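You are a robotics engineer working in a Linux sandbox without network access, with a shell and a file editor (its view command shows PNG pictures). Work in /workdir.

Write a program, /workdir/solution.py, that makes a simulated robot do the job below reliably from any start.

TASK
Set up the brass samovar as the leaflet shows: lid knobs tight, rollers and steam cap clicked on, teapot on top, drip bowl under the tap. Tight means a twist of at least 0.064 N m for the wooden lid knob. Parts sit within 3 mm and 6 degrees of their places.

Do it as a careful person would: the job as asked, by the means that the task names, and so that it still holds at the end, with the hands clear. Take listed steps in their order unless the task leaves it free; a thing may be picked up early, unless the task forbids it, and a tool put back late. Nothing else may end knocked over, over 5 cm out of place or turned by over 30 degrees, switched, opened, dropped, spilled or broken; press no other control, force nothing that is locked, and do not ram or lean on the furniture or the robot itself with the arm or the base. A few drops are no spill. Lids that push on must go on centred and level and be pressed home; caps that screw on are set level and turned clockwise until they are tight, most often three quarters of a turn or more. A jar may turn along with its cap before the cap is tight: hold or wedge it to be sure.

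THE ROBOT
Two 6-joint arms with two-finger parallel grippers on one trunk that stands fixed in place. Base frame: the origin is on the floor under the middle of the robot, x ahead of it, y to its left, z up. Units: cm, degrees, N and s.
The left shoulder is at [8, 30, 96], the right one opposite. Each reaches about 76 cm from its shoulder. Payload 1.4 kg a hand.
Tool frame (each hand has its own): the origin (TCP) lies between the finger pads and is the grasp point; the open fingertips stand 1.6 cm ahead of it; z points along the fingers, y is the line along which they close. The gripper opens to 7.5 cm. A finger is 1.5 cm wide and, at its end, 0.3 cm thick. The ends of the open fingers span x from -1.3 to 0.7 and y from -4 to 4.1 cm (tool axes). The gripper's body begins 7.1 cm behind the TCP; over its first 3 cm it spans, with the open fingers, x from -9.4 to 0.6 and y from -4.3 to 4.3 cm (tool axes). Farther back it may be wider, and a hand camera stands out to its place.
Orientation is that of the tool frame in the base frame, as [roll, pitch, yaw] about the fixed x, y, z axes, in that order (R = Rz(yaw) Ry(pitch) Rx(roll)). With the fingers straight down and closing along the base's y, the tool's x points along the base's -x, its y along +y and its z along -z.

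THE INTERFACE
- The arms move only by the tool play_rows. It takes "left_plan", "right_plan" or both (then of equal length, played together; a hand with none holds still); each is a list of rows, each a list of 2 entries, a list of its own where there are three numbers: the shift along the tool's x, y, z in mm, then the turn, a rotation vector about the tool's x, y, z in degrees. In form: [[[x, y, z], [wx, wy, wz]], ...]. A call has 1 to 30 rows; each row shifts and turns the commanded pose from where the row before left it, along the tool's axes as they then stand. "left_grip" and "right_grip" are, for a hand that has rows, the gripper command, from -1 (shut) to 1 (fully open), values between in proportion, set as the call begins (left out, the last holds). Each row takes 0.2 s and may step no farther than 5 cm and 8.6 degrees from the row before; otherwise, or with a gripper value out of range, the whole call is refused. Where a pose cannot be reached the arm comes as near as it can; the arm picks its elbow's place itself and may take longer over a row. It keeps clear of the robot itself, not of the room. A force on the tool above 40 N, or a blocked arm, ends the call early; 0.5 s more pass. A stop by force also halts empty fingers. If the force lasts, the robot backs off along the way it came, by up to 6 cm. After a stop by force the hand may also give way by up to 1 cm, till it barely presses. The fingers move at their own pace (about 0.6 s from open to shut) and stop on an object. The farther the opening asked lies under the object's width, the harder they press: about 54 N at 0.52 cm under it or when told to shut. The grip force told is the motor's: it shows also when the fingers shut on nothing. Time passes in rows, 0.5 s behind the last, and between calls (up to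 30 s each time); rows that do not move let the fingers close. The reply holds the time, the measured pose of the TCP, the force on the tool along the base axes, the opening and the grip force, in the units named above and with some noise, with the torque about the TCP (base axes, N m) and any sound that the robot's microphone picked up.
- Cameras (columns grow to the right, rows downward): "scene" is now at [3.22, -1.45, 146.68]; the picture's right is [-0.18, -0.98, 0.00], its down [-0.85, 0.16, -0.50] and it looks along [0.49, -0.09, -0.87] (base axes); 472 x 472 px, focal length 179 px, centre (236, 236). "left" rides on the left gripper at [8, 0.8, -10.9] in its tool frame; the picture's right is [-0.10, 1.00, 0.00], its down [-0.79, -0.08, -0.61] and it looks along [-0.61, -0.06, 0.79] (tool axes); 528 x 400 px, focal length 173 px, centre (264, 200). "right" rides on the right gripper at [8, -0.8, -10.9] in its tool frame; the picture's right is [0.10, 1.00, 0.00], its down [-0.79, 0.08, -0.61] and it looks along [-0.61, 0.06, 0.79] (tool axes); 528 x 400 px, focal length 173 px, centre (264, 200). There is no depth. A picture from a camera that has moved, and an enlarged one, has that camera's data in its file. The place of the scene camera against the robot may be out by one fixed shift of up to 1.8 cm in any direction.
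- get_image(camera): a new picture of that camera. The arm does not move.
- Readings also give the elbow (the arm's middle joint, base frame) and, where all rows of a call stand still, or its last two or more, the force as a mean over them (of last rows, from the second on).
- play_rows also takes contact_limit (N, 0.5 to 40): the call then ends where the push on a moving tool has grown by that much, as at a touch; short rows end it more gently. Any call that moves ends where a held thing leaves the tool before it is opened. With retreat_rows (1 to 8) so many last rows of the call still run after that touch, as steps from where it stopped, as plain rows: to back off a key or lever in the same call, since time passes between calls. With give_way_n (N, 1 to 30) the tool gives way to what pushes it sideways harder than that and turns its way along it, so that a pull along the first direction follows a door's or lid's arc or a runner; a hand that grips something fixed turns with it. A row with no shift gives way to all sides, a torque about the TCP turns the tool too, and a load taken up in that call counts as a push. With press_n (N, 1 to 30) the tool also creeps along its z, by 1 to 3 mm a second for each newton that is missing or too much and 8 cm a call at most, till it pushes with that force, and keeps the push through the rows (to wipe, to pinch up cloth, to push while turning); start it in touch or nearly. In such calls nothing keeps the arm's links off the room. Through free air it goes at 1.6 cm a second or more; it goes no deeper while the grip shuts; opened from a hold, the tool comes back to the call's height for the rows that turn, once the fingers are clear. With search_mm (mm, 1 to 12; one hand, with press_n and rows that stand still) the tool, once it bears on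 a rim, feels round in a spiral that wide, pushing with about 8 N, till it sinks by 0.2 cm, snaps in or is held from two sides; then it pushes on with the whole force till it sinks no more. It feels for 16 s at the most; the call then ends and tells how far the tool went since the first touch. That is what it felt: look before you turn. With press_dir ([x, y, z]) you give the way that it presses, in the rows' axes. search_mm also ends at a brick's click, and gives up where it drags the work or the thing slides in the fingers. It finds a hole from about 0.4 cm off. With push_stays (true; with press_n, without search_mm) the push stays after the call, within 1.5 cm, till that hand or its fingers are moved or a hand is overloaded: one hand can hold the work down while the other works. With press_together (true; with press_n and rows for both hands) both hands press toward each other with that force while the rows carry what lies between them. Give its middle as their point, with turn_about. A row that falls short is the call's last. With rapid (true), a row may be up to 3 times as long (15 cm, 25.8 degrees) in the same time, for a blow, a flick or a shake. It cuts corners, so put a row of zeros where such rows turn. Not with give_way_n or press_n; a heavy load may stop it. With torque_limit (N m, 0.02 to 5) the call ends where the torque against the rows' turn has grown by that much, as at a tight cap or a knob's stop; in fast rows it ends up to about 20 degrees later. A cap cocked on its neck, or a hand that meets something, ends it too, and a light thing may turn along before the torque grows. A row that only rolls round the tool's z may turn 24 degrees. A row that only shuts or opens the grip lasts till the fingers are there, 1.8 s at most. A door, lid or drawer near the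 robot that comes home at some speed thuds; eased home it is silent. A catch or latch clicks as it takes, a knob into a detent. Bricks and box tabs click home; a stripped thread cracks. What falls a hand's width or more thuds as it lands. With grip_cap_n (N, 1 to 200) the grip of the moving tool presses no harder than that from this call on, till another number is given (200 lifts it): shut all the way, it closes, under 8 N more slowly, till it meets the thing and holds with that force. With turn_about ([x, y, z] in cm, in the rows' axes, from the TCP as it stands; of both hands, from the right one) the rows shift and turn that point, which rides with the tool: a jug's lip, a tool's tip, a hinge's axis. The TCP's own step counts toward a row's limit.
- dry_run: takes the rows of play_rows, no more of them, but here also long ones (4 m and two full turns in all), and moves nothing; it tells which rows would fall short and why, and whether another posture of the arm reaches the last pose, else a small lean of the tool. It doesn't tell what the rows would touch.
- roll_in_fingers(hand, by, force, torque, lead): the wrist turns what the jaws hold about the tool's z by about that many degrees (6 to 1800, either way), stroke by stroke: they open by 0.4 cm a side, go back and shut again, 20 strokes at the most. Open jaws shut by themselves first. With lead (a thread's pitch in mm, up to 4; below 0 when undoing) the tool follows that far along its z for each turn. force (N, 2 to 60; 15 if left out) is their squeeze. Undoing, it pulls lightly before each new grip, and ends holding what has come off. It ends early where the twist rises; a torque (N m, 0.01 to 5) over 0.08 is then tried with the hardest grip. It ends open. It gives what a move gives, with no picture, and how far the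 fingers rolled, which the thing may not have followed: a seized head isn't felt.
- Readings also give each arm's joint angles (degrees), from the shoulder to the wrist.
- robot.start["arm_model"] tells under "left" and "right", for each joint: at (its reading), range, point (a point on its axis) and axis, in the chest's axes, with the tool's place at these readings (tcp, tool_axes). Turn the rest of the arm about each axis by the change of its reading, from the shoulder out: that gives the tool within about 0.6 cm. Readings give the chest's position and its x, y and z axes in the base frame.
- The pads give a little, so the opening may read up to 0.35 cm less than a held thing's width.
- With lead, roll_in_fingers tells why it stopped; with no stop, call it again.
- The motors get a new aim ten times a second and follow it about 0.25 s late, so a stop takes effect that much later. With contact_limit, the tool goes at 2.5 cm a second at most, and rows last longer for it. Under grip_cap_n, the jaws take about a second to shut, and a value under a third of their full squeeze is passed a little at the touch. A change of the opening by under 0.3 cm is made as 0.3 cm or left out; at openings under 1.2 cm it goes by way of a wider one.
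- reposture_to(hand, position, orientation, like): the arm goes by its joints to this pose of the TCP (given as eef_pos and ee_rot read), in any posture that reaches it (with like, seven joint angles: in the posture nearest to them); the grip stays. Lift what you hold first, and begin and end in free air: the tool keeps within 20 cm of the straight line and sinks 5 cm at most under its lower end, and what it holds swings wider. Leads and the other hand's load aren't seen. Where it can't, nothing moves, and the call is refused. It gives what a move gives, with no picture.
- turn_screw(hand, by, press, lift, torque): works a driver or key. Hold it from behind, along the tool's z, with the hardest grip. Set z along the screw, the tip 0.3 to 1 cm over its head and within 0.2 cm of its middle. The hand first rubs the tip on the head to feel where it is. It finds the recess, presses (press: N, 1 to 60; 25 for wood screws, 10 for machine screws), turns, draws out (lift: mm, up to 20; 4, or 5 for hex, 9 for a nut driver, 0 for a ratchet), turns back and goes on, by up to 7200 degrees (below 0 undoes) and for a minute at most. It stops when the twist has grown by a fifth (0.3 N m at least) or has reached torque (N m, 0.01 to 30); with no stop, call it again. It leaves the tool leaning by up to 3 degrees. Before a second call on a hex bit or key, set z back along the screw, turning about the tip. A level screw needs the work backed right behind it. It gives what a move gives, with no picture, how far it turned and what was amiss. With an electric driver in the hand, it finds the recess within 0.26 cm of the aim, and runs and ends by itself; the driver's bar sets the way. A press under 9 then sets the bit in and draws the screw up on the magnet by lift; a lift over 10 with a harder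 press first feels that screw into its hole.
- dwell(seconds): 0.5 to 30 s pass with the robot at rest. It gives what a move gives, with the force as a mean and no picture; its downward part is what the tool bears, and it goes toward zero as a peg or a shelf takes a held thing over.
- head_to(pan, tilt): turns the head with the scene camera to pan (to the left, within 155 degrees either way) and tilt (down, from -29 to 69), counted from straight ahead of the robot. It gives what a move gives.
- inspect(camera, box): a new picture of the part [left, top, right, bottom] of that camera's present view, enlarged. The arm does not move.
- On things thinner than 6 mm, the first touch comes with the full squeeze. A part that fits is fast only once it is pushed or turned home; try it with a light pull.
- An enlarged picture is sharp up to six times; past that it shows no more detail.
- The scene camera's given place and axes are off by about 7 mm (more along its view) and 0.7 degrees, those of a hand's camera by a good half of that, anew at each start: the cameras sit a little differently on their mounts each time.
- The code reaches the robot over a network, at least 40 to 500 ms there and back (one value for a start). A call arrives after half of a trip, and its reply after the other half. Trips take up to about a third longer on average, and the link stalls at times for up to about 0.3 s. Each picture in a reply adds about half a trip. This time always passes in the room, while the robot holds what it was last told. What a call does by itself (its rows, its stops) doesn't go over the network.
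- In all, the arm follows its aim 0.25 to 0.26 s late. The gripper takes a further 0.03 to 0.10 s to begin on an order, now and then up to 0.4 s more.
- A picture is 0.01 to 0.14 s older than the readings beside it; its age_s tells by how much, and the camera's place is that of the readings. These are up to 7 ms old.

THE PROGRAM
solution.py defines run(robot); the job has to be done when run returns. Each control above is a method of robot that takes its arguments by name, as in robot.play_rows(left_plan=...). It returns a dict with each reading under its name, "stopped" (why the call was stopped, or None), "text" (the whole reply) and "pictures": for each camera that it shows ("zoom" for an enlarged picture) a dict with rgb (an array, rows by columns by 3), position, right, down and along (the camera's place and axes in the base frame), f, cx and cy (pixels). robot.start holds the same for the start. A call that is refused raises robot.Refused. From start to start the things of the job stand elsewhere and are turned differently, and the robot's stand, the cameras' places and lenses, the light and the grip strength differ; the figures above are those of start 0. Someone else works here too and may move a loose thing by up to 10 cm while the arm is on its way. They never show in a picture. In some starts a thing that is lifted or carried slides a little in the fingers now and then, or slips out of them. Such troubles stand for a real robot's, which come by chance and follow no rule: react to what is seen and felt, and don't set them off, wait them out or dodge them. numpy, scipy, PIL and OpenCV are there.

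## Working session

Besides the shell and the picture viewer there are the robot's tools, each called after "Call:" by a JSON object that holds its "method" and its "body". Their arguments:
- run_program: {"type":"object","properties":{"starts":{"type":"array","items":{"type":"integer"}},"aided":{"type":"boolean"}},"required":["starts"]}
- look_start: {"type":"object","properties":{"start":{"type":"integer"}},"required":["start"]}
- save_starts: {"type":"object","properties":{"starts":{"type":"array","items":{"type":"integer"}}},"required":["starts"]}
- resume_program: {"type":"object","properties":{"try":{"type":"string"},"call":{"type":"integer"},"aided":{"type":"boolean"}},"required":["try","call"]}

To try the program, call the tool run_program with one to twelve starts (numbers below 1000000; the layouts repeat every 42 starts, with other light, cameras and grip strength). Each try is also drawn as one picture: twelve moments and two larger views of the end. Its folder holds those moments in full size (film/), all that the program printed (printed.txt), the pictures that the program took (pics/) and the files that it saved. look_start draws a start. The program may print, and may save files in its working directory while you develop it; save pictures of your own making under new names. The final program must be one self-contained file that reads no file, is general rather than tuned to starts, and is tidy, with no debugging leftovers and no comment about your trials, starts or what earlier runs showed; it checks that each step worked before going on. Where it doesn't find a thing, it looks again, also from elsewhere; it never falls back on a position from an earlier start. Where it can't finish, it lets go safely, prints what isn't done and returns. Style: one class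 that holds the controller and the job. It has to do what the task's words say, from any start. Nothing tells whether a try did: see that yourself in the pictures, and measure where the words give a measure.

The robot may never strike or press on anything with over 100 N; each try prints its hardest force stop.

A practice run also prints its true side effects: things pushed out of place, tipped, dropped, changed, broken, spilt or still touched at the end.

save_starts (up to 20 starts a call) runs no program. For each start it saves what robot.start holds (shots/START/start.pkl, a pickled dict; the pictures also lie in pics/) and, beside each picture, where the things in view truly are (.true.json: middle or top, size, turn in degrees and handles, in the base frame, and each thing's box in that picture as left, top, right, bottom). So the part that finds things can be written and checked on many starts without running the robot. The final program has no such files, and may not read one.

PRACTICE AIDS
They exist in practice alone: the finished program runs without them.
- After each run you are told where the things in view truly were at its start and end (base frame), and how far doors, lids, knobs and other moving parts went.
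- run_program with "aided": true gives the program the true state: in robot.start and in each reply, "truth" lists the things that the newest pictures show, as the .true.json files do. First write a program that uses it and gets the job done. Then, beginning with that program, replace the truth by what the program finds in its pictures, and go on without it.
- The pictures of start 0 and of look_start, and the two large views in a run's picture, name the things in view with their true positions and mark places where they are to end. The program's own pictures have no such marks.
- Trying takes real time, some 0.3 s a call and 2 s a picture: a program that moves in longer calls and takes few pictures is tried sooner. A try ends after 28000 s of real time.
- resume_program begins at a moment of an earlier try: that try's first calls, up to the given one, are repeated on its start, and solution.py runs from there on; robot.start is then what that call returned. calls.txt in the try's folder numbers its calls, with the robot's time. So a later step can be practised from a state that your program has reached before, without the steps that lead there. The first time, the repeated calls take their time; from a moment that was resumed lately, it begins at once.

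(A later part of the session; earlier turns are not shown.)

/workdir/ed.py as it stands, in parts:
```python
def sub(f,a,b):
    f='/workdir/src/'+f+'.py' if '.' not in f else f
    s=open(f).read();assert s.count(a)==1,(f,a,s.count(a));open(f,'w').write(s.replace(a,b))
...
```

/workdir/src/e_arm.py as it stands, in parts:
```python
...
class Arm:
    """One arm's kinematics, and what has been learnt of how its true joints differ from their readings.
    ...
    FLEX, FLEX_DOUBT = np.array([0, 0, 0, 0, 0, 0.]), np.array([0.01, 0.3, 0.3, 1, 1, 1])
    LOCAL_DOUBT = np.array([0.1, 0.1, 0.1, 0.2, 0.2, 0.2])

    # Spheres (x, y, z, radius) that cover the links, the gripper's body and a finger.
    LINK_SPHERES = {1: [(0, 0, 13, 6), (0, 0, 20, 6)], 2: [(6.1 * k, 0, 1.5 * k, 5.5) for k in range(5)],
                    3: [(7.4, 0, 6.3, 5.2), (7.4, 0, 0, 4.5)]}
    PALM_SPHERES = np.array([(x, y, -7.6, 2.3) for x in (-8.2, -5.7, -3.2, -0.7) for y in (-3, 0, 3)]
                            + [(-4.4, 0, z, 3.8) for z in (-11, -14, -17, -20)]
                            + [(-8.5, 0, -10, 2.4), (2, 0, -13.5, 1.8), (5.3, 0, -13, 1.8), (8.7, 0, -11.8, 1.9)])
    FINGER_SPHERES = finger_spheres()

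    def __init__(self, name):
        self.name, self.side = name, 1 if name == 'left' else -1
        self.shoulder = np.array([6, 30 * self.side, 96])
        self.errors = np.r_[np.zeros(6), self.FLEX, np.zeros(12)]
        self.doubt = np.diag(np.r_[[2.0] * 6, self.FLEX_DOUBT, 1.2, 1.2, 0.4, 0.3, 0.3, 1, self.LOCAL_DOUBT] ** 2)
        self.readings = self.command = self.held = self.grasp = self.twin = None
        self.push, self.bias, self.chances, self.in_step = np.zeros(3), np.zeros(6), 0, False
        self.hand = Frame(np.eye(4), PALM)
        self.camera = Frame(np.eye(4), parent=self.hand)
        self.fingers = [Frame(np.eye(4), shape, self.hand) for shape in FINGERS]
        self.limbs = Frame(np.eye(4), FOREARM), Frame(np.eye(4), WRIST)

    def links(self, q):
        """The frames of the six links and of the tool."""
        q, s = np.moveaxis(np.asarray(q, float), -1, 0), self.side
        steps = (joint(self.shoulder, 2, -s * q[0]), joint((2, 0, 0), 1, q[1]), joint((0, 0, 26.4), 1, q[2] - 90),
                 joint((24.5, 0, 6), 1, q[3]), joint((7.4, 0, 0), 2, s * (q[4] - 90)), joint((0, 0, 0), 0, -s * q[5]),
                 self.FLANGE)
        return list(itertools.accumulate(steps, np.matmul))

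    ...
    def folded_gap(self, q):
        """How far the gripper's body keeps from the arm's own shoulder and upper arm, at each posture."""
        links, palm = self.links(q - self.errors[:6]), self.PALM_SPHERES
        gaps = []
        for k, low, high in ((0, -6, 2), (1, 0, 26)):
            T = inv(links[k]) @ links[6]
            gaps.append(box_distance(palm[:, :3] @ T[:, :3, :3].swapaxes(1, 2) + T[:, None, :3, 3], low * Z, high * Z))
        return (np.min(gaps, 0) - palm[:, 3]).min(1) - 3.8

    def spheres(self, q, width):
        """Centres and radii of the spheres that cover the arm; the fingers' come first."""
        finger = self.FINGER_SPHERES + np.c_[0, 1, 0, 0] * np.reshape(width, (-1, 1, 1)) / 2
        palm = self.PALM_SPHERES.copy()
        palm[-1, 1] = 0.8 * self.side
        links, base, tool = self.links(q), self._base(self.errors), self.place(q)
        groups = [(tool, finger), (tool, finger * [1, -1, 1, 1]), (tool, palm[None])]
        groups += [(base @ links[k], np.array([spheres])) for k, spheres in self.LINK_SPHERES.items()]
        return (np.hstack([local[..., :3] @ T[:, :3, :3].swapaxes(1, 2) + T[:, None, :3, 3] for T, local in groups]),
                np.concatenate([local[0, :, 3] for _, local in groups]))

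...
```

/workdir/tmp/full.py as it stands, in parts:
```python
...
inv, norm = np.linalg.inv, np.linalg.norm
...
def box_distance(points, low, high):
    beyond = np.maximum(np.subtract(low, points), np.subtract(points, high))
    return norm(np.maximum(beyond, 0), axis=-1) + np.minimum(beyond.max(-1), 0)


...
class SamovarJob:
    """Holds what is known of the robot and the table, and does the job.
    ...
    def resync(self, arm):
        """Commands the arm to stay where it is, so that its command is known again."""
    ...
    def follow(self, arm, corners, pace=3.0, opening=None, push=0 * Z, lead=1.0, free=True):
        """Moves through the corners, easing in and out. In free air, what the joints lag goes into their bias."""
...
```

```bash
cd /workdir; ls; ls tries 2>/dev/null | tail -12; cat dry.py | head -70
```

```text
__pycache__
ba.py
be.py
bs.py
cal.py
dev.py
dp.py
dry.py
dv.py
ed.py
fin.py
g1.py
g2.py
g3.py
kin0.py
lay.py
lg.py
lib.py
lidfilm.py
m0.py
m1.py
m2.py
m3.py
m4.py
m5.py
mont.py
oor.py
pics
pm.py
pm2.py
pv.py
runs
shapes0.py
shots
sl.py
solution.py
src
start0
strokes.py
t1.py
t2.py
t21.py
t21b.py
t21c.py
t3.py
t4.py
t5.py
t6.py
tchest.py
tev.py
tev2.py
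tev3.py
tev4.py
tev5.py
tev6.py
tev7.py
tlid.py
tmp
tp.py
trake.py
views.py
vw.py
"""dry.py S... : the whole job on true layouts with a kinematic stand-in for the robot (tests planning only). S>=100: layout S%20 with jittered parts"""
from tp import *
import dv,traceback
class Dry(SamovarJob):
    def follow(s,arm,corners,pace=3,opening=None,push=0*Z,lead=1,free=True):
        if np.isnan(corners).any(): raise Failed('out of reach')
        for q in corners:
            path=np.linspace(arm.q,q,12);g=min(x.min() for x in s.clearance(arm,path,arm.width,s.obstacles()))
            if g<-.25 and arm.width>arm.gw+.1:s.out+=f'[hit {g:.1f} {traceback.extract_stack()[-2].name}]'
            arm.moved_to(q)
        if opening:arm.opened_to(opening)
        s.n+=1
    def drive(s,arm,path,opening=None,**k): arm.moved_to(path[-1]);s.n+=1
    def route(s,arm,goal):
        t=time.time();r=super().route(arm,goal);t=time.time()-t
        if t>2 or len(r)>3:s.out+=f'[r{len(r)} {t:.0f}s]'
        return r
    def viewpoint(s,*a):
        r=super().viewpoint(*a)
        if r is None:s.out+='[noview]'
        return r
    def put_down(s,arm,stop=None):
        p=arm.held;super().put_down(arm,stop);k=p.kind;t=angle_between(p.T[:3,2],Z);r=min(k.rests+k.falls,key=lambda r:abs(r-t+{'drip bowl':25,'flue cap':12,'teapot lid':12}.get(k.name,0)));m=p.middle
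        M=min((shifted(k.resting(r,y),[m[0],m[1],s.floor(m)]) @ tw for y in np.arange(0,360,3) for tw in (k.twins if k.period==180 else [np.eye(4)])),key=lambda T:norm(rotvec(T@inv(p.T))) if k.period else angle_between(T[:3,2],p.T[:3,2]))
        p.T=shifted(M,Z*RANDOM.normal()*.04);s.out+='v' if stop is not None else f'(easy {t:.0f})'
    def resync(s,arm):pass
    def register(s,arm,*a):pass
    def track_samovar(s):pass
    def sight(s,arm,part):pass
    def check_hold(s,arm):
        if not hasattr(arm.held,'j'): arm.held.j=1;arm.held.T=pose(Z*arm.grasp.depth)@untwist(RANDOM.normal(size=6)*[.15,0,.15,1,2,1])@pose(-Z*arm.grasp.depth)@arm.held.T
    def watch(s,arm,seat):pass
    def examine(s,part): s.look_at(apply(part.T,part.shape.surface[::40]),(40,60),(19,25));part.examined=True
    def pick(s,arm,part,hold,tool):
        s.w=arm.gw=part.kind.grips[hold].width;s.out+=f' {arm.name[0].upper()}{s.cost:.1f}t{angle_between(tool[:3,2],-Z):.0f}';part.__dict__.pop('j',0);return super().pick(arm,part,hold,tool)
    def plan(s,*a):
        r=super().plan(*a);s.cost=r[0];return r
    def grip(s,arm,opening,force=200): arm.opened_to(opening or s.w)
    def insert(s,arm,seat):
        for h in (seat.rims[0]+HOVER,0): s.follow(arm,[arm.reach(s.seat_tool(arm,seat,h)[0])])
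        s.out+=f'>e{arm.q[2]:.0f}'
    def click(s,arm,seat):pass
    def centred(s,part,slack): [s.park(a) for a in s.arms];return True
    def sits(s,part,slack):return True
    def turn_home(s,part,angle): s.out+=' th';s.w=part.kind.grips[0].width;[setattr(a,'gw',s.w) for a in s.arms];super().turn_home(part,angle)
    def tighten(s,knob):
        arm,st=s.stroke(knob);s.out+=f' st{arm.name[0]}{5*len(st)}';arm.gw=2.15;s.hover(arm,shifted(st[len(st)//2],s.goal(knob.seat)[:3,3]),TURNING.opening,2.5);knob.fast=True
        p=knob.parent;p.move(turned(np.eye(4),-Z*12,p.middle));p.checked=False;knob.T=knob.seat.T
    def do_step(s,seat):
        if not s.seated(seat):s.out+=f' |{SEATS.index(seat)}'
        super().do_step(seat)
    def recover(s,seat):
        for arm in sorted(s.arms,key=lambda a:bool(a.held)):s.clear_hand(arm,seat.kind)
    def report(s,t): s.out+=f' !!{t}' if isinstance(t,Failed) else traceback.format_exc()
    def open_seats(s): return [x for x in super().open_seats() if ONLY is None or SEATS.index(x) in ONLY]
dv.TRIES=7
ONLY=eval(os.environ.get('ONLY','None'))
def job(S):
    import io,contextlib
    J=world(S if S==21 else S%20);J.__class__=Dry;J.out='';J.n=0;t0=time.time();R=np.random.default_rng(S)
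    for a in J.arms: a.camera.T=inv(a.links(J.first_readings[a])[6])@camera_pose(J.robot.start['pictures'][a.name]);a.gw=0
    J.robot.Refused=KeyError
    if S>=100:
        for p in J.parts: p.move(turned(np.eye(4),Z*R.uniform(0,360)*(p.kind is not ROLLER and p.kind is not TEAPOT),p.middle))
    for k in set(KINDS):
        while sum(p.kind is k for p in J.parts)<KINDS.count(k): J.parts.append(Part(k,shifted(k.resting(k.stops[0],0),[30,J.samovar.T[1,3]+5,74])))
    if ONLY:
        for seat in SEATS[:min(ONLY)]:
            p=[p for p in J.parts if p.kind is seat.kind and not p.seat][0];p.T=J.goal(seat);p.set(seat,J.carrier(seat))
    if os.environ.get('FALL'):
```

```bash
cd /workdir; python3 -c "
from dv import *
a=Arm('left')
print(a.folded_gap(np.array([[50.4,-69.2,139.4,65,102.1,25.3],Arm.PARKED])))
"; nproc; (OMP_NUM_THREADS=1 timeout 400 python3 dry.py 21 3 7 11 > tmp/dry55.txt 2>&1; cat tmp/dry55.txt); sed -n 1,200p dev.py | head -90
```

```text
[0.04 8.22]
2
21 [39. -3.] |0 L0.0t10>e78 |1 L4.8t25v R0.0t5>e87 |2 L1.0t23>e99 |3 L0.3t20>e70 |4 L0.1t23>e78 str80 th |5 L2.9t38>e76 str80 th |6 R0.5t7>e83 |7 R0.1t23>e77 |8 R0.8t23>e78 |9 R0.1t30>e75 |10 R1.8t38[hit -0.5 travel]>e78 |11 R1.3t23[r4 4s][noview]>e80[r3 3s] :: The left roller is in place.
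The right roller is in place.
T 74s
3 [42.  0.] |0 L0.0t10>e80 |1 L3.6t5v R0.6t20>e94 |2 L1.0t23>e103 |3 L0.2t20>e63 |4 L0.1t23>e78 stl80 th |5 L0.2t23>e59 str80 th |6 R0.8t15[r4 0s]>e74 |7 R0.1t23>e63 |8 R0.9t30>e83 |9 R1.2t50>e56 |10 R0.4t38>e66 |11 R0.7t22[r3 7s][noview]>e81 :: The left roller is in place.
The right roller is in place.
T 73s
7 [ 42. -13.] |0 L0.1t5>e60 |1 R1.4t15>e79 |2 L6.9t32>e129 th th |3 R0.2t15>e88 |4 L0.2t30>e63 stl80 th |5 L1.6t45>e53 str80 th |6 R0.0t7>e90 |7 R0.1t15>e81 |8 R0.7t23>e84 |9 R0.1t30>e86 |10 R1.7t38[r4 0s]>e93 |11 R0.1t30[r4 6s]>e110[r4 2s] :: The left roller is in place.
The right roller is in place.
T 74s
11 [63. -3.] |0 L0.7t30>e55 |1 L4.2t20v R1.0t30>e56 |2 L8.2t6v L5.0t24>e102 |3 L4.3t55[r4 0s]>e52 |4 L2.8t53>e62 stl80 th |5 L4.6t33v R0.3t34>e68 str65 th |6 R1.5t45>e63 |7 R1.6t52>e59 |8 R2.2t60>e72 |9 R1.8t60>e57 |10 R5.8t60>e49 |11 R0.6t22>e61 :: The left roller is in place.
The right roller is in place.
T 99s
"""dev harness: logs calls, pictures and checkpoints; loaded by solution.py while developing"""
import sys;sys.path.insert(0,'/workdir')
from dv import *
import dv,traceback,io
class Spy:
    def __init__(s,robot,n=0): s.r=robot;s.n=n;s.start=robot.start;s.Refused=robot.Refused;s.truth=None
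    def __getattr__(s,k):
        f=getattr(s.r,k)
        def g(**kw):
            s.n+=1;r=f(**kw);s.last=r
            if 'truth' in r: s.truth=r['truth']
            return r
        return g
class Pk(pickle.Pickler):
    def persistent_id(s,o):
        for k in ('SAMOVAR','CUTTING_BOARD','GREEN_BOARD','TABLE','LEAFLET','PALM','FOREARM','WRIST','CHEST'):
            if o is getattr(dv,k):return k
        if isinstance(o,Kind):return f'KINDS[{KINDS.index(o)}]'
        if isinstance(o,Seat):return f'SEATS[{SEATS.index(o)}]'
        if isinstance(o,Grip):return [f'KINDS[{i}].grips[{k.grips.index(o)}]' for i,k in enumerate(KINDS) if o in k.grips][0]
        if isinstance(o,Shape):return ([f'KINDS[{i}].shape' for i,k in enumerate(KINDS) if k.shape is o]+[f'FINGERS[{i}]' for i in(0,1) if FINGERS[i] is o])[0]
class Un(pickle.Unpickler):
    def persistent_load(s,k): return eval(k,vars(dv))
def dump(o,f): Pk(open(f,'wb')).dump(o)
def load(f): return Un(open(f,'rb')).load()
class DevJob(SamovarJob):
    loud=False
    def __init__(s,robot):
        super().__init__(Spy(robot));s.log=[];s.notes=[]
    def play(s,arm,commands,opening=None,**o):
        r0=arm.readings.copy()
        try: super().play(arm,commands,opening,**o)
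        finally:
            r=s.reply;h=arm.name
            s.log.append(dict(n=s.robot.n,h=h,r0=r0,r=arm.readings.copy(),c=arm.command.copy(),push=norm(arm.push),bias=arm.bias.copy(),held=arm.held and arm.held.kind.name,F=r[h+'_contact_force'],M=r[h+'_torque'],t=r['time_s'],w=arm.width,raw=np.delete(r[h+'_joint angles'],2),chest=r['chest position']))
    def state(s): return {k:v for k,v in s.__dict__.items() if k not in('robot','log','scene','reply','lastobs','only','limit','ntr')}
    def checkpoint(s,tag):
        s.take(s.robot.dwell(seconds=0.5));dump((s.state(),s.robot.start),f'ck_{s.robot.n:04d}.pk');print(f'CK {s.robot.n} {tag} t={s.reply["time_s"]:.0f} cpu={time.process_time():.0f}')
    def restore(s,d,n):
        st,start=load(f'/workdir/runs/{d}/ck_{n:04d}.pk');s.__dict__.update(st);[setattr(a,'push',0*Z) for a in s.arms];s.take(s.robot.start);s.robot.start=start;s.robot.n=n
    def show(s,pics,tag):
        if not pics: return
        ims=[overlay(p,min(1.2,640/p.size[0]),f'{s.robot.n} {tag}',p.camera is not s.head) for p in pics]
        sheet(ims,3,f'v{s.robot.n:04d}_{tag}.jpg')
    def done(s): pickle.dump(s.log,open('log.pk','wb'))
    def sight(s,arm,part):
        T=part.middle
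        p=super().sight(arm,part);s.show([p],'sight');print(f'  {s.robot.n} sight {p.score(part):.2f} moved',part.middle-T,s.tr(part)[-22:]) if s.loud or norm(part.middle-T)>.25 else 0;return p
    def check_hold(s,arm):
        T=arm.held.T.copy();v=super().check_hold(arm);s.show([v],'hold');r=rotvec(arm.held.T@inv(T));(s.loud or v.support(arm.held)[0]<.35 or norm(r)>5) and print(f'  {s.robot.n} hold {v.support(arm.held)[0]:.2f} w{arm.width}',apply(arm.held.T,arm.grasp.middle)-Z*arm.grasp.depth,r.round(1));return v
    def watch(s,arm,seat):
        o=s.seat_offset(arm.held,seat);P=super().watch(arm,seat);s.show(P,'watch')
        s.loud and dump((s.state(),[pack(q) for q in P]),f'w_{s.robot.n:04d}.pk')
        (s.loud or norm(s.seat_offset(arm.held,seat)-o)>.25 or min(p.support(arm.held)[0] for p in P)<.25) and print(f'  {s.robot.n} watch',[round(p.support(arm.held)[0],2) for p in P],s.seat_offset(arm.held,seat),'d',round(norm(s.seat_offset(arm.held,seat)-o),2),'tilt',s.misfit(arm.held,seat)[2].round(1),s.tr(arm.held)[-22:]);return P
    def tr(s,part):
        T=s.robot.truth
        if not T:return ''
        T=T['things'] if isinstance(T,dict) else T
        S=[t for t in T if 'charcoal' in t['name']];c=[t for t in T if NAMES.get(t['name']) is part.kind]
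        if S:s.S=upright(S[0]['centre'],S[0]['yaw']+90)@pose((3.4,0,-10.3))
        if not c or not hasattr(s,'S'):return ''
        m=apply(inv(s.samovar.T),part.middle);t=min(c,key=lambda t:norm(apply(inv(s.S),t['centre'])-m))
        return f"true {apply(inv(s.S),t['centre'])} y{t['yaw']:.0f} t{t['tilt']} err {(m-apply(inv(s.S),t['centre'])).round(1)}"
    def feel(s,arm,seat,tag=''):
        r=s.reply;print(f'  {s.robot.n} {tag}',s.seat_offset(arm.held,seat),'tilt',s.misfit(arm.held,seat)[2].round(1))
    def take(s,r):
        if r.get('heard'):print(f'  {s.robot.n} HEARD',r['heard'],[round(norm(a.push),1) for a in s.arms])
        super().take(r)
    def pick(s,arm,part,hold,tool):
        g=part.kind.grips[hold];print(f'  {s.robot.n} pick',part.kind.name,arm.name,'tilt',round(angle_between(tool[:3,2],-Z)),'grip',g.width,g.depth,'at',part.middle.round(),'t',round(angle_between(part.T[:3,2],Z)));return super().pick(arm,part,hold,tool)
    def put_down(s,arm,stop=None):
        p=arm.held;super().put_down(arm,stop);print(f'  {s.robot.n} put down','planned' if stop is not None else 'easy',p.middle.round(1),'t',round(angle_between(p.T[:3,2],Z)))
    def rake(s,part):
        print(f'  {s.robot.n} rake',part.kind.name,part.middle.round(1),s.tr(part));super().rake(part);print(f'  {s.robot.n} raked to',part.middle.round(1),s.tr(part))
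    def examine(s,part):
        try: P=super().examine(part);s.show(P,'examine');return P
        except Failed: print(f'  {s.robot.n} examine failed at',part.middle.round(1));raise
    def enter(s,arm,seat,rim,stray):
        ok=super().enter(arm,seat,rim,stray);(s.loud or not ok) and s.feel(arm,seat,f'enter {rim} {ok}');return ok
    def bed(s,arm,seat):
        ok=super().bed(arm,seat);s.feel(arm,seat,f'bed {ok}');return ok
    def turn_home(s,part,angle):
        a=s.misturn(part);super().turn_home(part,angle);print(f'  {s.robot.n} turned home {part.kind.name} from {a:.1f} by {angle:.1f}')
    def sits(s,part,slack):
        ok=super().sits(part,slack);P=s.lastobs;seat=part.seat;s.show(P,'sits');print(f'  {s.robot.n} sits {part.kind.name} {ok}',[round(p.support(part)[0],2) for p in P],s.seat_offset(part,seat),f'tilt {s.misfit(part,seat)[2]:.1f} turn {s.misturn(part):.1f}',s.tr(part));return ok
    def centred(s,part,slack):
        ok=super().centred(part,slack);print(f'  {s.robot.n} centred {part.kind.name} {ok}',s.seat_offset(part,part.seat),f'turn {s.misturn(part):.1f}',s.tr(part));return ok
    def observe(s,P,*a,**k):
        s.lastobs=P;return super().observe(P,*a,**k)
    def track_samovar(s):
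```

```bash
cd /workdir; cat > e55.py <<'EOF'
from ed import *
sub('src/e_arm.py', '''        links, palm = self.links(q - self.errors[:6]), self.PALM_SPHERES
        gaps = []
        for k, low, high in ((0, -6, 2), (1, 0, 26)):
            T = inv(links[k]) @ links[6]
            gaps.append(box_distance(palm[:, :3] @ T[:, :3, :3].swapaxes(1, 2) + T[:, None, :3, 3], low * Z, high * Z))
        return (np.min(gaps, 0) - palm[:, 3]).min(1) - 3.8
''', '''        links, gaps = self.links(q - self.errors[:6]), []
        for link, low, high in ((links[0], -6, 2), (links[1], 0, 26)):
            T = inv(link) @ links[6]
            points = self.palm[:, :3] @ T[:, :3, :3].swapaxes(1, 2) + T[:, None, :3, 3]
            gaps.append(box_distance(points, low * Z, high * Z) - self.palm[:, 3])
        return np.min(gaps, (0, 2)) - 3.8
''')
sub('src/e_arm.py', '''        palm = self.PALM_SPHERES.copy()
        palm[-1, 1] = 0.8 * self.side
''', '')
sub('src/e_arm.py', '''(tool, palm[None])]''', '''(tool, self.palm[None])]''')
sub('src/e_arm.py', '''        self.shoulder = np.array([6, 30 * self.side, 96])
''', '''        self.shoulder, self.palm = np.array([6, 30 * self.side, 96]), self.PALM_SPHERES * [1, self.side, 1, 1]
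''')
sub('src/e_arm.py', '''(8.7, 0, -11.8, 1.9)])''', '''(8.7, 0.8, -11.8, 1.9)])''')
EOF
python3 e55.py; rm e55.py; python3 -c "
from dv import *
a=Arm('left')
print(a.folded_gap(np.array([[50.4,-69.2,139.4,65,102.1,25.3],Arm.PARKED])))
a=Arm('right')
print(a.folded_gap(np.array([[50.4,-69.2,139.4,65,102.1,25.3],Arm.PARKED])), a.palm[-1])
"; grep -n "PALM_SPHERES" src/*.py; cat src/f_head.py | head -60
cp tmp/full.py solution.py; cat >> solution.py <<'EOF'


def run(robot):
    job = SamovarJob(robot)
    arm = job.arms[0]
    print(arm.readings, arm.folded_gap(arm.readings[None]))
    job.resync(arm)
    print('in step', arm.in_step)
    for goal in (arm.readings + [0, 12, -10, 0, 0, 0], arm.PARKED):
        try:
            job.follow(arm, [goal], 3)
        except Failed as trouble:
            print(trouble)
        print(goal, arm.readings.round(1), arm.in_step, job.reply['text'][:300])
EOF
```

```text
[-0.52  8.24]
[-0.52  8.24] [  8.7  -0.8 -11.8   1.9]
src/e_arm.py:34:    PALM_SPHERES = np.array([(x, y, -7.6, 2.3) for x in (-8.2, -5.7, -3.2, -0.7) for y in (-3, 0, 3)]
src/e_arm.py:41:        self.shoulder, self.palm = np.array([6, 30 * self.side, 96]), self.PALM_SPHERES * [1, self.side, 1, 1]


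# ---------------------------------------------------------------- the controller and the job

class Failed(Exception):
    """A step did not work out."""


class Missing(Failed):
    """A part is nowhere to be seen."""


class Seat:
    """The place of a part on its carrier.

    rims are the heights over that place at which the part enters something. A way is the offsets that
    it passes on coming there. A part stands proud until it is fixed, and is guided if the seat centres it.
    The limits are those of its misfit. Setting it shakes some kinds of parts that were set before.
    askew are other turns at which it may go in, to be turned to its place afterwards.
    """

    def __init__(self, name, kind, carrier, T, rims, fixing=None, ways=None, guided=True, shakes=(), askew=()):
        self.name, self.kind, self.carrier, self.T, self.rims, self.fixing = name, kind, carrier, T, rims, fixing
        self.ways = np.array(ways or [[Z * (rims[0] + 1.5)]])
        self.guided, self.shakes, self.askew = guided, shakes, askew
        self.proud = {'screw': 0.27, 'click': 0.1, None: 0.0}[fixing]
        self.limits = np.array([0.5, 0.5, 12] if fixing else [0.35, 0.26, 4.5])


LIFT, HOVER = 4.0, 0.6  # cm over a grip's place, and over a rim
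HAND_SIGHT = 40  # cm within which a hand's camera tells the parts
OFF_CENTRE, MISTURN = 0.18, 3  # cm and degrees by which a part may be off its place
OFF_AXIS = 0.26  # cm by which it may be off it at the most, reckoned from its carrier or from the samovar
CLICK_FORCE = 26  # N
THREAD, TIGHT_DRAG = 1080, 0.6  # a knob's degrees till it is down, and the cm that it drags the hand when tight
TRIES = 30  # for each seat
UNDER_TAP = [1.8 * Z - np.outer(np.linspace(5, 0, 5), turn(Z * yaw)[0]) for yaw in (0, -45, 45, -90, 90)]
SEATS = [Seat('left roller', ROLLER, None, pose((-3.15, 9.4, 15), turn(Y * 90)), [1.0], 'click'),
         Seat('right roller', ROLLER, None, pose((-3.15, -9.4, 15), turn(Y * 90)), [1.0], 'click'),
         Seat('tap key', KEY, None, pose((-9.82, 0, 7.6)), [2.1], shakes=(BOWL,), askew=(-55, -28, 28, 55)),
         Seat('ring lid', LID, None, pose((0, 0, 16.6)), [3.5, 0.65], askew=(-56, -28, 28, 56)),
         Seat('left knob', KNOB, LID, pose((0, 4.61, 1.08)), [1.0], 'screw'),
         Seat('right knob', KNOB, LID, pose((0, -4.61, 1.08)), [1.0], 'screw'),
         Seat('steam cap', STEAM_CAP, LID, pose((-4.63, 0, 1.08)), [0.8], 'click', shakes=(LID, KEY)),
         Seat('flue cap', FLUE_CAP, None, pose((0, 0, 19.96)), [0.68]),
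         Seat('crown', CROWN, LID, pose((0, 0, 1.07)), [3.8, 1.35], shakes=(LID,)),
         Seat('teapot', TEAPOT, CROWN, pose((0, 0, 5.28)), [0.75], guided=False),
         Seat('teapot lid', TEAPOT_LID, TEAPOT, pose((0, 0, 6.2)), [0.6], shakes=(TEAPOT,)),
         Seat('drip bowl', BOWL, None, pose((-12.9, 0, 0)), [0.0], ways=UNDER_TAP, guided=False,
              shakes=(KEY, LID, TEAPOT, TEAPOT_LID))]


class SamovarJob:
    """Holds what is known of the robot and the table, and does the job.

    fallen are the kinds of parts that may lie in odd ways. begun are the seats to which a part has been
    brought, and fixed those on which one has clicked or been put on its thread. trims shift the aim at a
    seat against the way in which its part has ended off centre.
    """
```

Call:
{"method": "resume_program", "body": {"try": "053_start38", "call": 1150}}

```text
start 38: the program ran to its end; ended at 2114 s after 4 calls; force stops 0; side effects: none; picture: runs/055_start38/film.png
truly, at the start (base frame, cm): brass charcoal samovar middle [38.3, 2.2, 84.3], turned -96.0 degrees; brass ring lid middle [40.0, 23.3, 76.2], turned 20.0 degrees; brass tap key middle [28.9, 44.8, 77.0], turned 85.0 degrees; flue cap middle [46.4, -15.7, 76.2], turned -5.0 degrees; brass crown middle [36.3, -28.7, 78.0], turned 89.0 degrees; little blue teapot middle [38.0, -43.0, 77.5], turned -98.0 degrees; little teapot lid middle [27.3, -21.0, 76.0], turned 125.0 degrees; brass drip bowl middle [44.7, -28.7, 76.5], turned 167.0 degrees; wooden lid knob middle [39.0, 45.9, 75.2], turned -137.0 degrees; wooden handle roller middle [33.7, 34.7, 75.8], turned 90.0 degrees; wooden lid knob middle [52.3, 45.5, 75.2], turned -128.0 degrees; wooden handle roller middle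 [43.5, 34.7, 75.8], turned 90.0 degrees; small steam cap middle [39.2, -15.4, 75.7], turned -145.0 degrees; dark green enamel board middle [38.5, -25.5, 74.5], turned 180.0 degrees; striped cutting board middle [38.5, 29.5, 75.3], turned 0.0 degrees
truly, at the end (base frame, cm): brass charcoal samovar middle [38.6, 2.0, 84.3], turned -97.0 degrees; brass ring lid middle [42.0, 1.6, 91.8], turned -95.0 degrees; brass tap key middle [32.2, 2.6, 84.6], turned 84.0 degrees; brass crown middle [42.0, 1.6, 94.7], turned 74.0 degrees; little blue teapot middle [42.0, 1.7, 100.5], turned -97.0 degrees; little teapot lid middle [42.1, 1.7, 104.5], turned -100.0 degrees; brass drip bowl middle [29.0, 2.9, 75.5], turned 42.0 degrees; wooden lid knob middle [42.4, 6.1, 92.9], turned 158.0 degrees; wooden handle roller middle [40.9, -7.7, 89.0], turned 83.0 degrees; wooden lid knob middle [41.6, -3.0, 92.9], turned -173.0 degrees; wooden handle roller middle [43.0, 10.9, 89.0], turned 83.0 degrees; small steam cap middle [37.4, 2.0, 92.5], turned -125.0 degrees
[ 50.41344507 -69.18730731 139.42407532  65.01558767 102.07704512
  25.30281264] [-0.52597938]
in step False
[ 50.41344507 -57.18730731 129.42407532  65.01558767 102.07704512
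  25.30281264] [ 51.  -58.1 128.9  65.  102.1  25.3] True time_s: 2107.2
left_eef_pos: [16.52, 19.64, 103.64]
left_ee_rot: [-167.0, 44.0, 164.5]
left_contact_force: [0.1, -0.4, 0.5]
left_torque: [0.02, 0.01, 0.0]
left_grip_width: 2.91
left_finger_force: 0.1
left_joint angles: [51.0, -58.1, 0.0, 128.9, 65.0, 102.1, 25.3]
left_elbow: [-6.88, 45.91, 109.99]
r
[-66.  -8.  92.  78.  90.   0.] [-65.9  -7.4  91.9  78.3  90.1  -0.2] True time_s: 2113.7
left_eef_pos: [16.3, 53.11, 106.21]
left_ee_rot: [179.8, 17.2, -114.3]
left_contact_force: [-0.2, -1.6, -1.5]
left_torque: [0.04, 0.03, 0.02]
left_grip_width: 2.91
left_finger_force: 0.1
left_joint angles: [-65.9, -7.4, 0.0, 91.9, 78.3, 90.1, -0.2]
left_elbow: [5.38, 28.69, 122.21]
ri
```

```bash
cd /workdir; python3 -c "import dv"; cp tmp/full.py solution.py; cp tmp/full.py tmp/solution_run056.py; tail -5 solution.py; python3 -m pyflakes solution.py 2>/dev/null | head; awk 'length>125' solution.py | wc -l
```

```text
        print(f'Trouble: {trouble}.')


def run(robot):
    SamovarJob(robot).run()
0
```

Call:
{"method": "run_program", "body": {"starts": [80,77,301,523]}}

```text
start 80: the program ran to its end; ended at 2282 s after 1429 calls; force stops 0; side effects: none; picture: runs/056_start80/film.png
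truly, at the start (base frame, cm): brass charcoal samovar middle [38.3, 2.2, 84.3], turned -96.0 degrees; brass ring lid middle [40.0, 23.3, 76.2], turned 20.0 degrees; brass tap key middle [28.9, 44.8, 77.0], turned 85.0 degrees; flue cap middle [46.4, -15.7, 76.2], turned -5.0 degrees; brass crown middle [36.3, -28.7, 78.0], turned 89.0 degrees; little blue teapot middle [38.0, -43.0, 77.5], turned -98.0 degrees; little teapot lid middle [27.3, -21.0, 76.0], turned 125.0 degrees; brass drip bowl middle [44.7, -28.7, 76.5], turned 167.0 degrees; wooden lid knob middle [39.0, 45.9, 75.2], turned -137.0 degrees; wooden handle roller middle [33.7, 34.7, 75.8], turned 90.0 degrees; wooden lid knob middle [52.3, 45.5, 75.2], turned -128.0 degrees; wooden handle roller middle [43.5, 34.7, 75.8], turned 90.0 degrees; small steam cap middle [39.2, -15.4, 75.7], turned -145.0 degrees; dark green enamel board middle [38.5, -25.5, 74.5], turned 180.0 degrees; striped cutting board middle [38.5, 29.5, 75.3], turned 0.0 degrees
truly, at the end (base frame, cm): brass charcoal samovar middle [38.3, 2.2, 84.3], turned -96.0 degrees; brass ring lid middle [41.6, 1.8, 91.8], turned -96.0 degrees; brass tap key middle [32.0, 2.9, 84.6], turned 82.0 degrees; brass crown middle [41.6, 1.8, 94.7], turned 58.0 degrees; little blue teapot middle [41.7, 1.8, 100.5], turned -96.0 degrees; little teapot lid middle [41.7, 1.8, 104.5], turned -171.0 degrees; brass drip bowl middle [28.9, 3.1, 75.5], turned 9.0 degrees; wooden lid knob middle [42.1, 6.4, 92.9], turned 169.0 degrees; wooden handle roller middle [40.7, -7.5, 89.0], turned 84.0 degrees; wooden lid knob middle [41.2, -2.7, 92.9], turned -143.0 degrees; wooden handle roller middle [42.7, 11.2, 89.0], turned 83.0 degrees; small steam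 cap middle [37.1, 2.3, 92.5], turned -120.0 degrees; striped cutting board middle [38.5, 29.5, 75.3], turned 0.0 degrees; dark green enamel board middle [38.5, -25.5, 74.5], turned 180.0 degrees
truly, parts that move: noodle machine crank turns from 0 (shut) to 360 (open) degrees: 0 at the start, 0 to 0 on the way, 0 at the end
The left roller is in place.
Trouble: the right roller does not go in.
The right roller is in place.
The tap key is in place.
The ring lid is in place.
The ring lid is in place.
The left knob is in place.
The ring lid is in place.
The ring lid is in place.
The right knob is in place.
The ring lid is in place.
The steam cap is in place.
The tap key is in place.
The ring lid is in place.
The flue cap is in place.
The crown is in place.
The ring lid is in place.
The teapot is in place.
The teapot lid is in place.
The teapot is in place.
Trouble: the right arm did not get there.
Trouble: the right arm did not get there.
Trouble: the right arm did not get there.
Trouble: the right arm did not get there.
Trouble: the right arm did not get there.
Trouble: the right arm did not get there.
Trouble: the right arm did not get there.
Trouble: the right arm did not get there.
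Trouble: the right arm did not get there.
Trouble: the right arm did not get there.
Trouble: the right arm did not get there.
Trouble: the right arm did not get there.
Trouble: the right arm did not get there.
Trouble: the right arm did not get there.
Trouble: the right arm did not get there.
Trouble: the right arm did not get there.
Trouble: the right arm did not get there.
Trouble: the right arm did not get there.
Trouble: the right arm did not get there.
Trouble: the right arm did not get there.
Trouble: the right arm did not get there.
Trouble: the right arm did not get there.
Trouble: the right arm did not get there.
Trouble: the right arm did not get there.
Trouble: the right arm did not get there.
Trouble: the right arm did not get there.
Trouble: the right arm did not get there.
Trouble: the right arm did not get there.
Trouble: the right arm did not get there.
Trouble: the right arm did not get there.
Trouble: the right arm did not get there.
Not done: drip bowl.

start 77: the program ran to its end; ended at 3311 s after 2029 calls; force stops 0; side effects: none; picture: runs/056_start77/film.png
truly, at the start (base frame, cm): brass charcoal samovar middle [57.6, -8.1, 84.3], turned -98.0 degrees; brass ring lid middle [55.0, 13.3, 76.2], turned 20.0 degrees; brass tap key middle [50.1, 34.7, 77.0], turned -110.0 degrees; flue cap middle [59.3, -28.9, 76.2], turned 180.0 degrees; brass crown middle [48.5, -33.9, 78.0], turned 180.0 degrees; little blue teapot middle [52.9, -51.0, 78.2], turned 14.0 degrees; little teapot lid middle [41.3, -26.4, 75.6], turned -92.0 degrees; brass drip bowl middle [59.3, -36.7, 76.5], turned 180.0 degrees; wooden lid knob middle [65.0, 29.6, 75.2], turned -96.0 degrees; wooden handle roller middle [48.7, 24.7, 75.8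], turned 90.0 degrees; wooden lid knob middle [69.3, 23.3, 75.2], turned -174.0 degrees; wooden handle roller middle [58.5, 24.7, 75.8], turned 90.0 degrees; small steam cap middle [52.3, -24.8, 75.7], turned -146.0 degrees; striped cutting board middle [53.5, 19.5, 75.3], turned 0.0 degrees; dark green enamel board middle [53.5, -35.5, 74.5], turned 180.0 degrees
truly, at the end (base frame, cm): brass charcoal samovar middle [57.4, -8.2, 84.3], turned -100.0 degrees; brass ring lid middle [60.8, -8.8, 91.8], turned -100.0 degrees; brass tap key middle [51.2, -7.1, 84.6], turned -100.0 degrees; brass crown middle [60.8, -8.9, 94.7], turned -171.0 degrees; little blue teapot middle [60.9, -8.9, 100.5], turned -100.0 degrees; little teapot lid middle [60.9, -8.8, 104.5], turned -39.0 degrees; brass drip bowl middle [48.1, -6.7, 75.5], turned -152.0 degrees; wooden lid knob middle [61.6, -4.3, 92.9], turned -130.0 degrees; wooden handle roller middle [62.4, 0.4, 89.0], turned 80.0 degrees; wooden lid knob middle [60.0, -13.3, 92.9], turned -117.0 degrees; wooden handle roller middle [59.2, -18.1, 89.0], turned -100.0 degrees; small steam cap middle [56.3, -8.0, 92.5], turned -110.0 degrees
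truly, parts that move: noodle machine crank turns from 0 (shut) to 360 (open) degrees: 0 at the start, 0 to 0 on the way, 0 at the end
The left roller is in place.
Trouble: the handle roller is not where it seemed.
The right roller is in place.
The tap key is in place.
The ring lid is in place.
Trouble: the left knob has slid in the fingers.
Trouble: the fingers lost the left knob.
The ring lid is in place.
Trouble: stopped in row 5 (left hand): the held thing left the tool; the commanded pose is now the measured one.
The ring lid is in place.
Trouble: stopped in row 5 (left hand): the held thing left the tool; the commanded pose is now the measured one.
The ring lid is in place.
The left knob is in place.
The ring lid is in place.
Trouble: stopped in row 7 (right hand): the held thing left the tool; the commanded pose is now the measured one.
The ring lid is in place.
The right knob is in place.
The ring lid is in place.
The steam cap is in place.
The tap key is in place.
The ring lid is in place.
The flue cap is in place.
Trouble: the crown is not where it seemed.
The crown is in place.
The ring lid is in place.
Trouble: stopped in row 30 (right hand): the held thing left the tool; the commanded pose is now the measured one.
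The teapot is in place.
The teapot lid is in place.
Trouble: the teapot does not sit right.
The teapot is in place.
The teapot lid is in place.
The teapot is in place.
Trouble: the drip bowl has slid in the fingers.
Trouble: the drip bowl lies badly in the fingers.
Trouble: the drip bowl does not sit right.
The tap key is in place.
The ring lid is in place.
The teapot is in place.
The teapot lid is in place.
Trouble: stopped in row 6 (right hand): the held thing left the tool; the commanded pose is now the measured one.
The drip bowl is in place.
The tap key is in place.
The ring lid is in place.
The teapot is in place.
The teapot lid is in place.
The drip bowl is in place.
The samovar is set up.

start 301: the program ran to its end; ended at 2185 s after 1351 calls; force stops 0; side effects: none; picture: runs/056_start301/film.png
truly, at the start (base frame, cm): brass charcoal samovar middle [38.3, -13.5, 84.3], turned -86.0 degrees; brass ring lid middle [35.0, 7.5, 76.2], turned 18.0 degrees; brass tap key middle [41.9, 30.6, 74.7], turned 173.0 degrees; flue cap middle [40.0, -30.2, 76.2], turned -81.0 degrees; brass crown middle [30.3, -41.3, 78.0], turned 114.0 degrees; little blue teapot middle [36.2, -58.9, 77.5], turned -57.0 degrees; little teapot lid middle [20.6, -18.5, 75.4], turned -169.0 degrees; brass drip bowl middle [39.2, -41.7, 76.5], turned -177.0 degrees; wooden lid knob middle [42.1, 34.7, 75.2], turned -73.0 degrees; wooden handle roller middle [29.0, 19.1, 75.8], turned 88.0 degrees; wooden lid knob middle [33.2, 32.3, 75.2], turned -53.0 degrees; wooden handle roller middle [38.8, 18.8, 75.8], turned 88.0 degrees; small steam cap middle [33.0, -32.6, 75.7], turned 91.0 degrees; dark green enamel board middle [33.4, -40.8, 74.5], turned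 -177.0 degrees; striped cutting board middle [33.7, 13.7, 75.3], turned -2.0 degrees; samovar leaflet middle [62.1, 23.4, 87.3], turned -76.0 degrees
truly, at the end (base frame, cm): brass charcoal samovar middle [37.8, -13.3, 84.3], turned -87.0 degrees; brass ring lid middle [41.1, -13.1, 91.8], turned -85.0 degrees; brass tap key middle [31.3, -13.6, 84.6], turned 92.0 degrees; flue cap middle [41.1, -13.1, 95.2], turned -45.0 degrees; brass crown middle [41.1, -13.1, 94.7], turned 107.0 degrees; little blue teapot middle [41.1, -13.2, 100.5], turned -87.0 degrees; little teapot lid middle [41.2, -13.2, 104.5], turned 153.0 degrees; brass drip bowl middle [28.2, -13.7, 75.5], turned 62.0 degrees; wooden lid knob middle [41.5, -17.7, 92.9], turned -136.0 degrees; wooden handle roller middle [41.7, -22.5, 89.0], turned -87.0 degrees; wooden lid knob middle [40.7, -8.5, 92.9], turned -79.0 degrees; wooden handle roller middle [40.7, -3.7, 89.0], turned 92.0 degrees; small steam cap middle [36.5, -13.5, 92.5], turned -161.0 degrees; dark green enamel board middle [33.4, -40.8, 74.5], turned -177.0 degrees
truly, parts that move: noodle machine crank turns from 0 (shut) to 360 (open) degrees: 0 at the start, 0 to 0 on the way, 0 at the end
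The left roller is in place.
The right roller is in place.
Trouble: the fingers missed the tap key.
The tap key is in place.
The ring lid is in place.
The left knob is in place.
The ring lid is in place.
The ring lid is in place.
The right knob is in place.
The ring lid is in place.
The steam cap is in place.
The tap key is in place.
The ring lid is in place.
The flue cap is in place.
The crown is in place.
The ring lid is in place.
The teapot is in place.
The teapot lid is in place.
The teapot is in place.
Trouble: the drip bowl does not sit right.
The tap key is in place.
The ring lid is in place.
The teapot is in place.
The teapot lid is in place.
The drip bowl is in place.
The tap key is in place.
The ring lid is in place.
The teapot is in place.
The teapot lid is in place.
The samovar is set up.

start 523: the program ran to its end; ended at 3673 s after 2363 calls; force stops 1, the hardest at 44 N; side effects: none; picture: runs/056_start523/film.png
truly, at the start (base frame, cm): brass charcoal samovar middle [53.5, 1.1, 84.3], turned -91.0 degrees; brass ring lid middle [50.0, 23.3, 76.2], turned 20.0 degrees; brass tap key middle [35.3, 39.4, 77.0], turned -68.0 degrees; flue cap middle [54.3, -18.9, 76.2], turned 180.0 degrees; brass crown middle [43.5, -23.9, 78.0], turned 180.0 degrees; little blue teapot middle [46.4, -39.3, 78.5], turned -154.0 degrees; little teapot lid middle [37.1, -7.5, 75.4], turned -169.0 degrees; brass drip bowl middle [54.3, -26.7, 76.5], turned 180.0 degrees; wooden lid knob middle [60.5, 40.6, 75.0], turned -95.0 degrees; wooden handle roller middle [43.7, 34.7, 75.8], turned 90.0 degrees; wooden lid knob middle [48.4, 41.8, 76.2], turned 41.0 degrees; wooden handle roller middle [53.5, 34.7, 75.8], turned 90.0 degrees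; small steam cap middle [50.3, -13.7, 75.7], turned -180.0 degrees; dark green enamel board middle [48.5, -25.5, 74.5], turned 180.0 degrees; striped cutting board middle [48.5, 29.5, 75.3], turned 0.0 degrees
truly, at the end (base frame, cm): brass charcoal samovar middle [53.5, 1.1, 84.3], turned -91.0 degrees; brass ring lid middle [56.8, 1.1, 91.8], turned 92.0 degrees; brass tap key middle [47.1, 1.2, 84.6], turned -90.0 degrees; flue cap middle [56.9, 1.1, 95.2], turned -106.0 degrees; brass crown middle [55.3, 11.2, 77.3], turned 145.0 degrees; little blue teapot middle [45.8, -19.3, 78.5], turned -141.0 degrees; little teapot lid middle [45.8, -19.3, 82.4], turned 151.0 degrees; brass drip bowl middle [43.7, 1.4, 75.5], turned 72.0 degrees; wooden lid knob middle [56.7, 5.7, 92.9], turned 76.0 degrees; wooden handle roller middle [57.0, 10.5, 89.0], turned 89.0 degrees; wooden handle roller middle [56.7, -8.3, 89.0], turned -91.0 degrees
truly, parts that move: noodle machine crank turns from 0 (shut) to 360 (open) degrees: 0 at the start, 0 to 0 on the way, 0 at the end
The left roller is in place.
The right roller is in place.
The tap key is in place.
The ring lid is in place.
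Trouble: stopped in row 5 (left hand): the held thing left the tool; the commanded pose is now the measured one.
The ring lid is in place.
The left knob is in place.
The ring lid is in place.
The ring lid is in place.
The right knob is in place.
The ring lid is in place.
The steam cap is in place.
The tap key is in place.
The ring lid is in place.
The flue cap is in place.
The crown is in place.
The ring lid is in place.
The teapot is in place.
Trouble: the teapot lid lies badly in the fingers.
The teapot lid is in place.
The teapot is in place.
Trouble: the drip bowl does not sit right.
The tap key is in place.
Trouble: the teapot lid is not where it seemed.
Trouble: stopped in row 10 (left hand): the held thing left the tool; the commanded pose is now the measured one.
Trouble: stopped in row 2 (left hand): the force on the tool passed its limit at 44 N (the readings are from after the stop); the commanded pose is now the measured one.
The ring lid is in place.
The left knob is in place.
Trouble: the steam cap does not sit right.
Trouble: the steam cap is not where it seemed.
Trouble: the steam cap is not where it seemed.
Trouble: the steam cap is not where it seemed.
Trouble: no steam cap is in sight.
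Trouble: the steam cap is not where it seemed.
Trouble: no steam cap is in sight.
Trouble: no steam cap is in sight.
Not done: steam cap, crown, teapot, teapot lid, drip bowl.
```

```bash
cd /workdir; ls runs | tail -6; cmp solution.py tmp/solution_run056.py; ls runs/056_start80 | head; grep -n "" runs/056_start80/calls.txt | tail -150 | cut -c1-200 | head -60
```

```text
054_start38
055_start38
056_start301
056_start523
056_start77
056_start80
calls.txt
film
film.png
pics
printed.txt
solution.py
1231:1231 2061.0 s play_rows
1232:1232 2062.6 s play_rows
1233:1233 2064.3 s play_rows
1234:1234 2065.9 s play_rows
1235:1235 2067.5 s play_rows
1236:1236 2069.2 s play_rows
1237:1237 2070.8 s play_rows
1238:1238 2070.9 s inspect
1239:1239 2071.2 s inspect
1240:1240 2074.3 s play_rows
1241:1241 2074.4 s inspect
1242:1242 2074.6 s inspect
1243:1243 2076.8 s play_rows
1244:1244 2078.3 s play_rows
1245:1245 2081.3 s play_rows
1246:1246 2081.5 s inspect
1247:1247 2081.9 s inspect
1248:1248 2082.1 s inspect
1249:1249 2082.3 s inspect
1250:1250 2083.3 s inspect
1251:1251 2083.7 s inspect
1252:1252 2083.9 s inspect
1253:1253 2084.1 s inspect
1254:1254 2091.7 s play_rows
1255:1255 2093.5 s play_rows
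1256:1256 2094.4 s reposture_to
1257:1257 2100.9 s play_rows
1258:1258 2101.7 s reposture_to
1259:1259 2101.9 s inspect
1260:1260 2102.3 s inspect
1261:1261 2108.5 s play_rows
1262:1262 2108.6 s get_image
1263:1263 2108.9 s inspect
1264:1264 2109.2 s inspect
1265:1265 2117.7 s play_rows
1266:1266 2117.9 s get_image
1267:1267 2118.2 s inspect
1268:1268 2120.7 s play_rows
1269:1269 2120.8 s inspect
1270:1270 2123.1 s play_rows
1271:1271 2124.7 s play_rows
1272:1272 2126.8 s play_rows
1273:1273 2129.0 s play_rows
1274:1274 2129.1 s inspect
1275:1275 2140.5 s play_rows
1276:1276 2146.2 s play_rows
1277:1277 2146.3 s get_image
1278:1278 2146.8 s inspect
1279:1279 2150.0 s inspect
1280:1280 2150.2 s inspect
1281:1281 2155.1 s play_rows
1282:1282 2156.9 s play_rows
1283:1283 2157.0 s inspect
1284:1284 2157.2 s inspect
1285:1285 2159.5 s play_rows
1286:1286 2161.1 s play_rows
1287:1287 2162.8 s play_rows
1288:1288 2164.4 s play_rows
1289:1289 2164.5 s inspect
1290:1290 2164.7 s inspect
```

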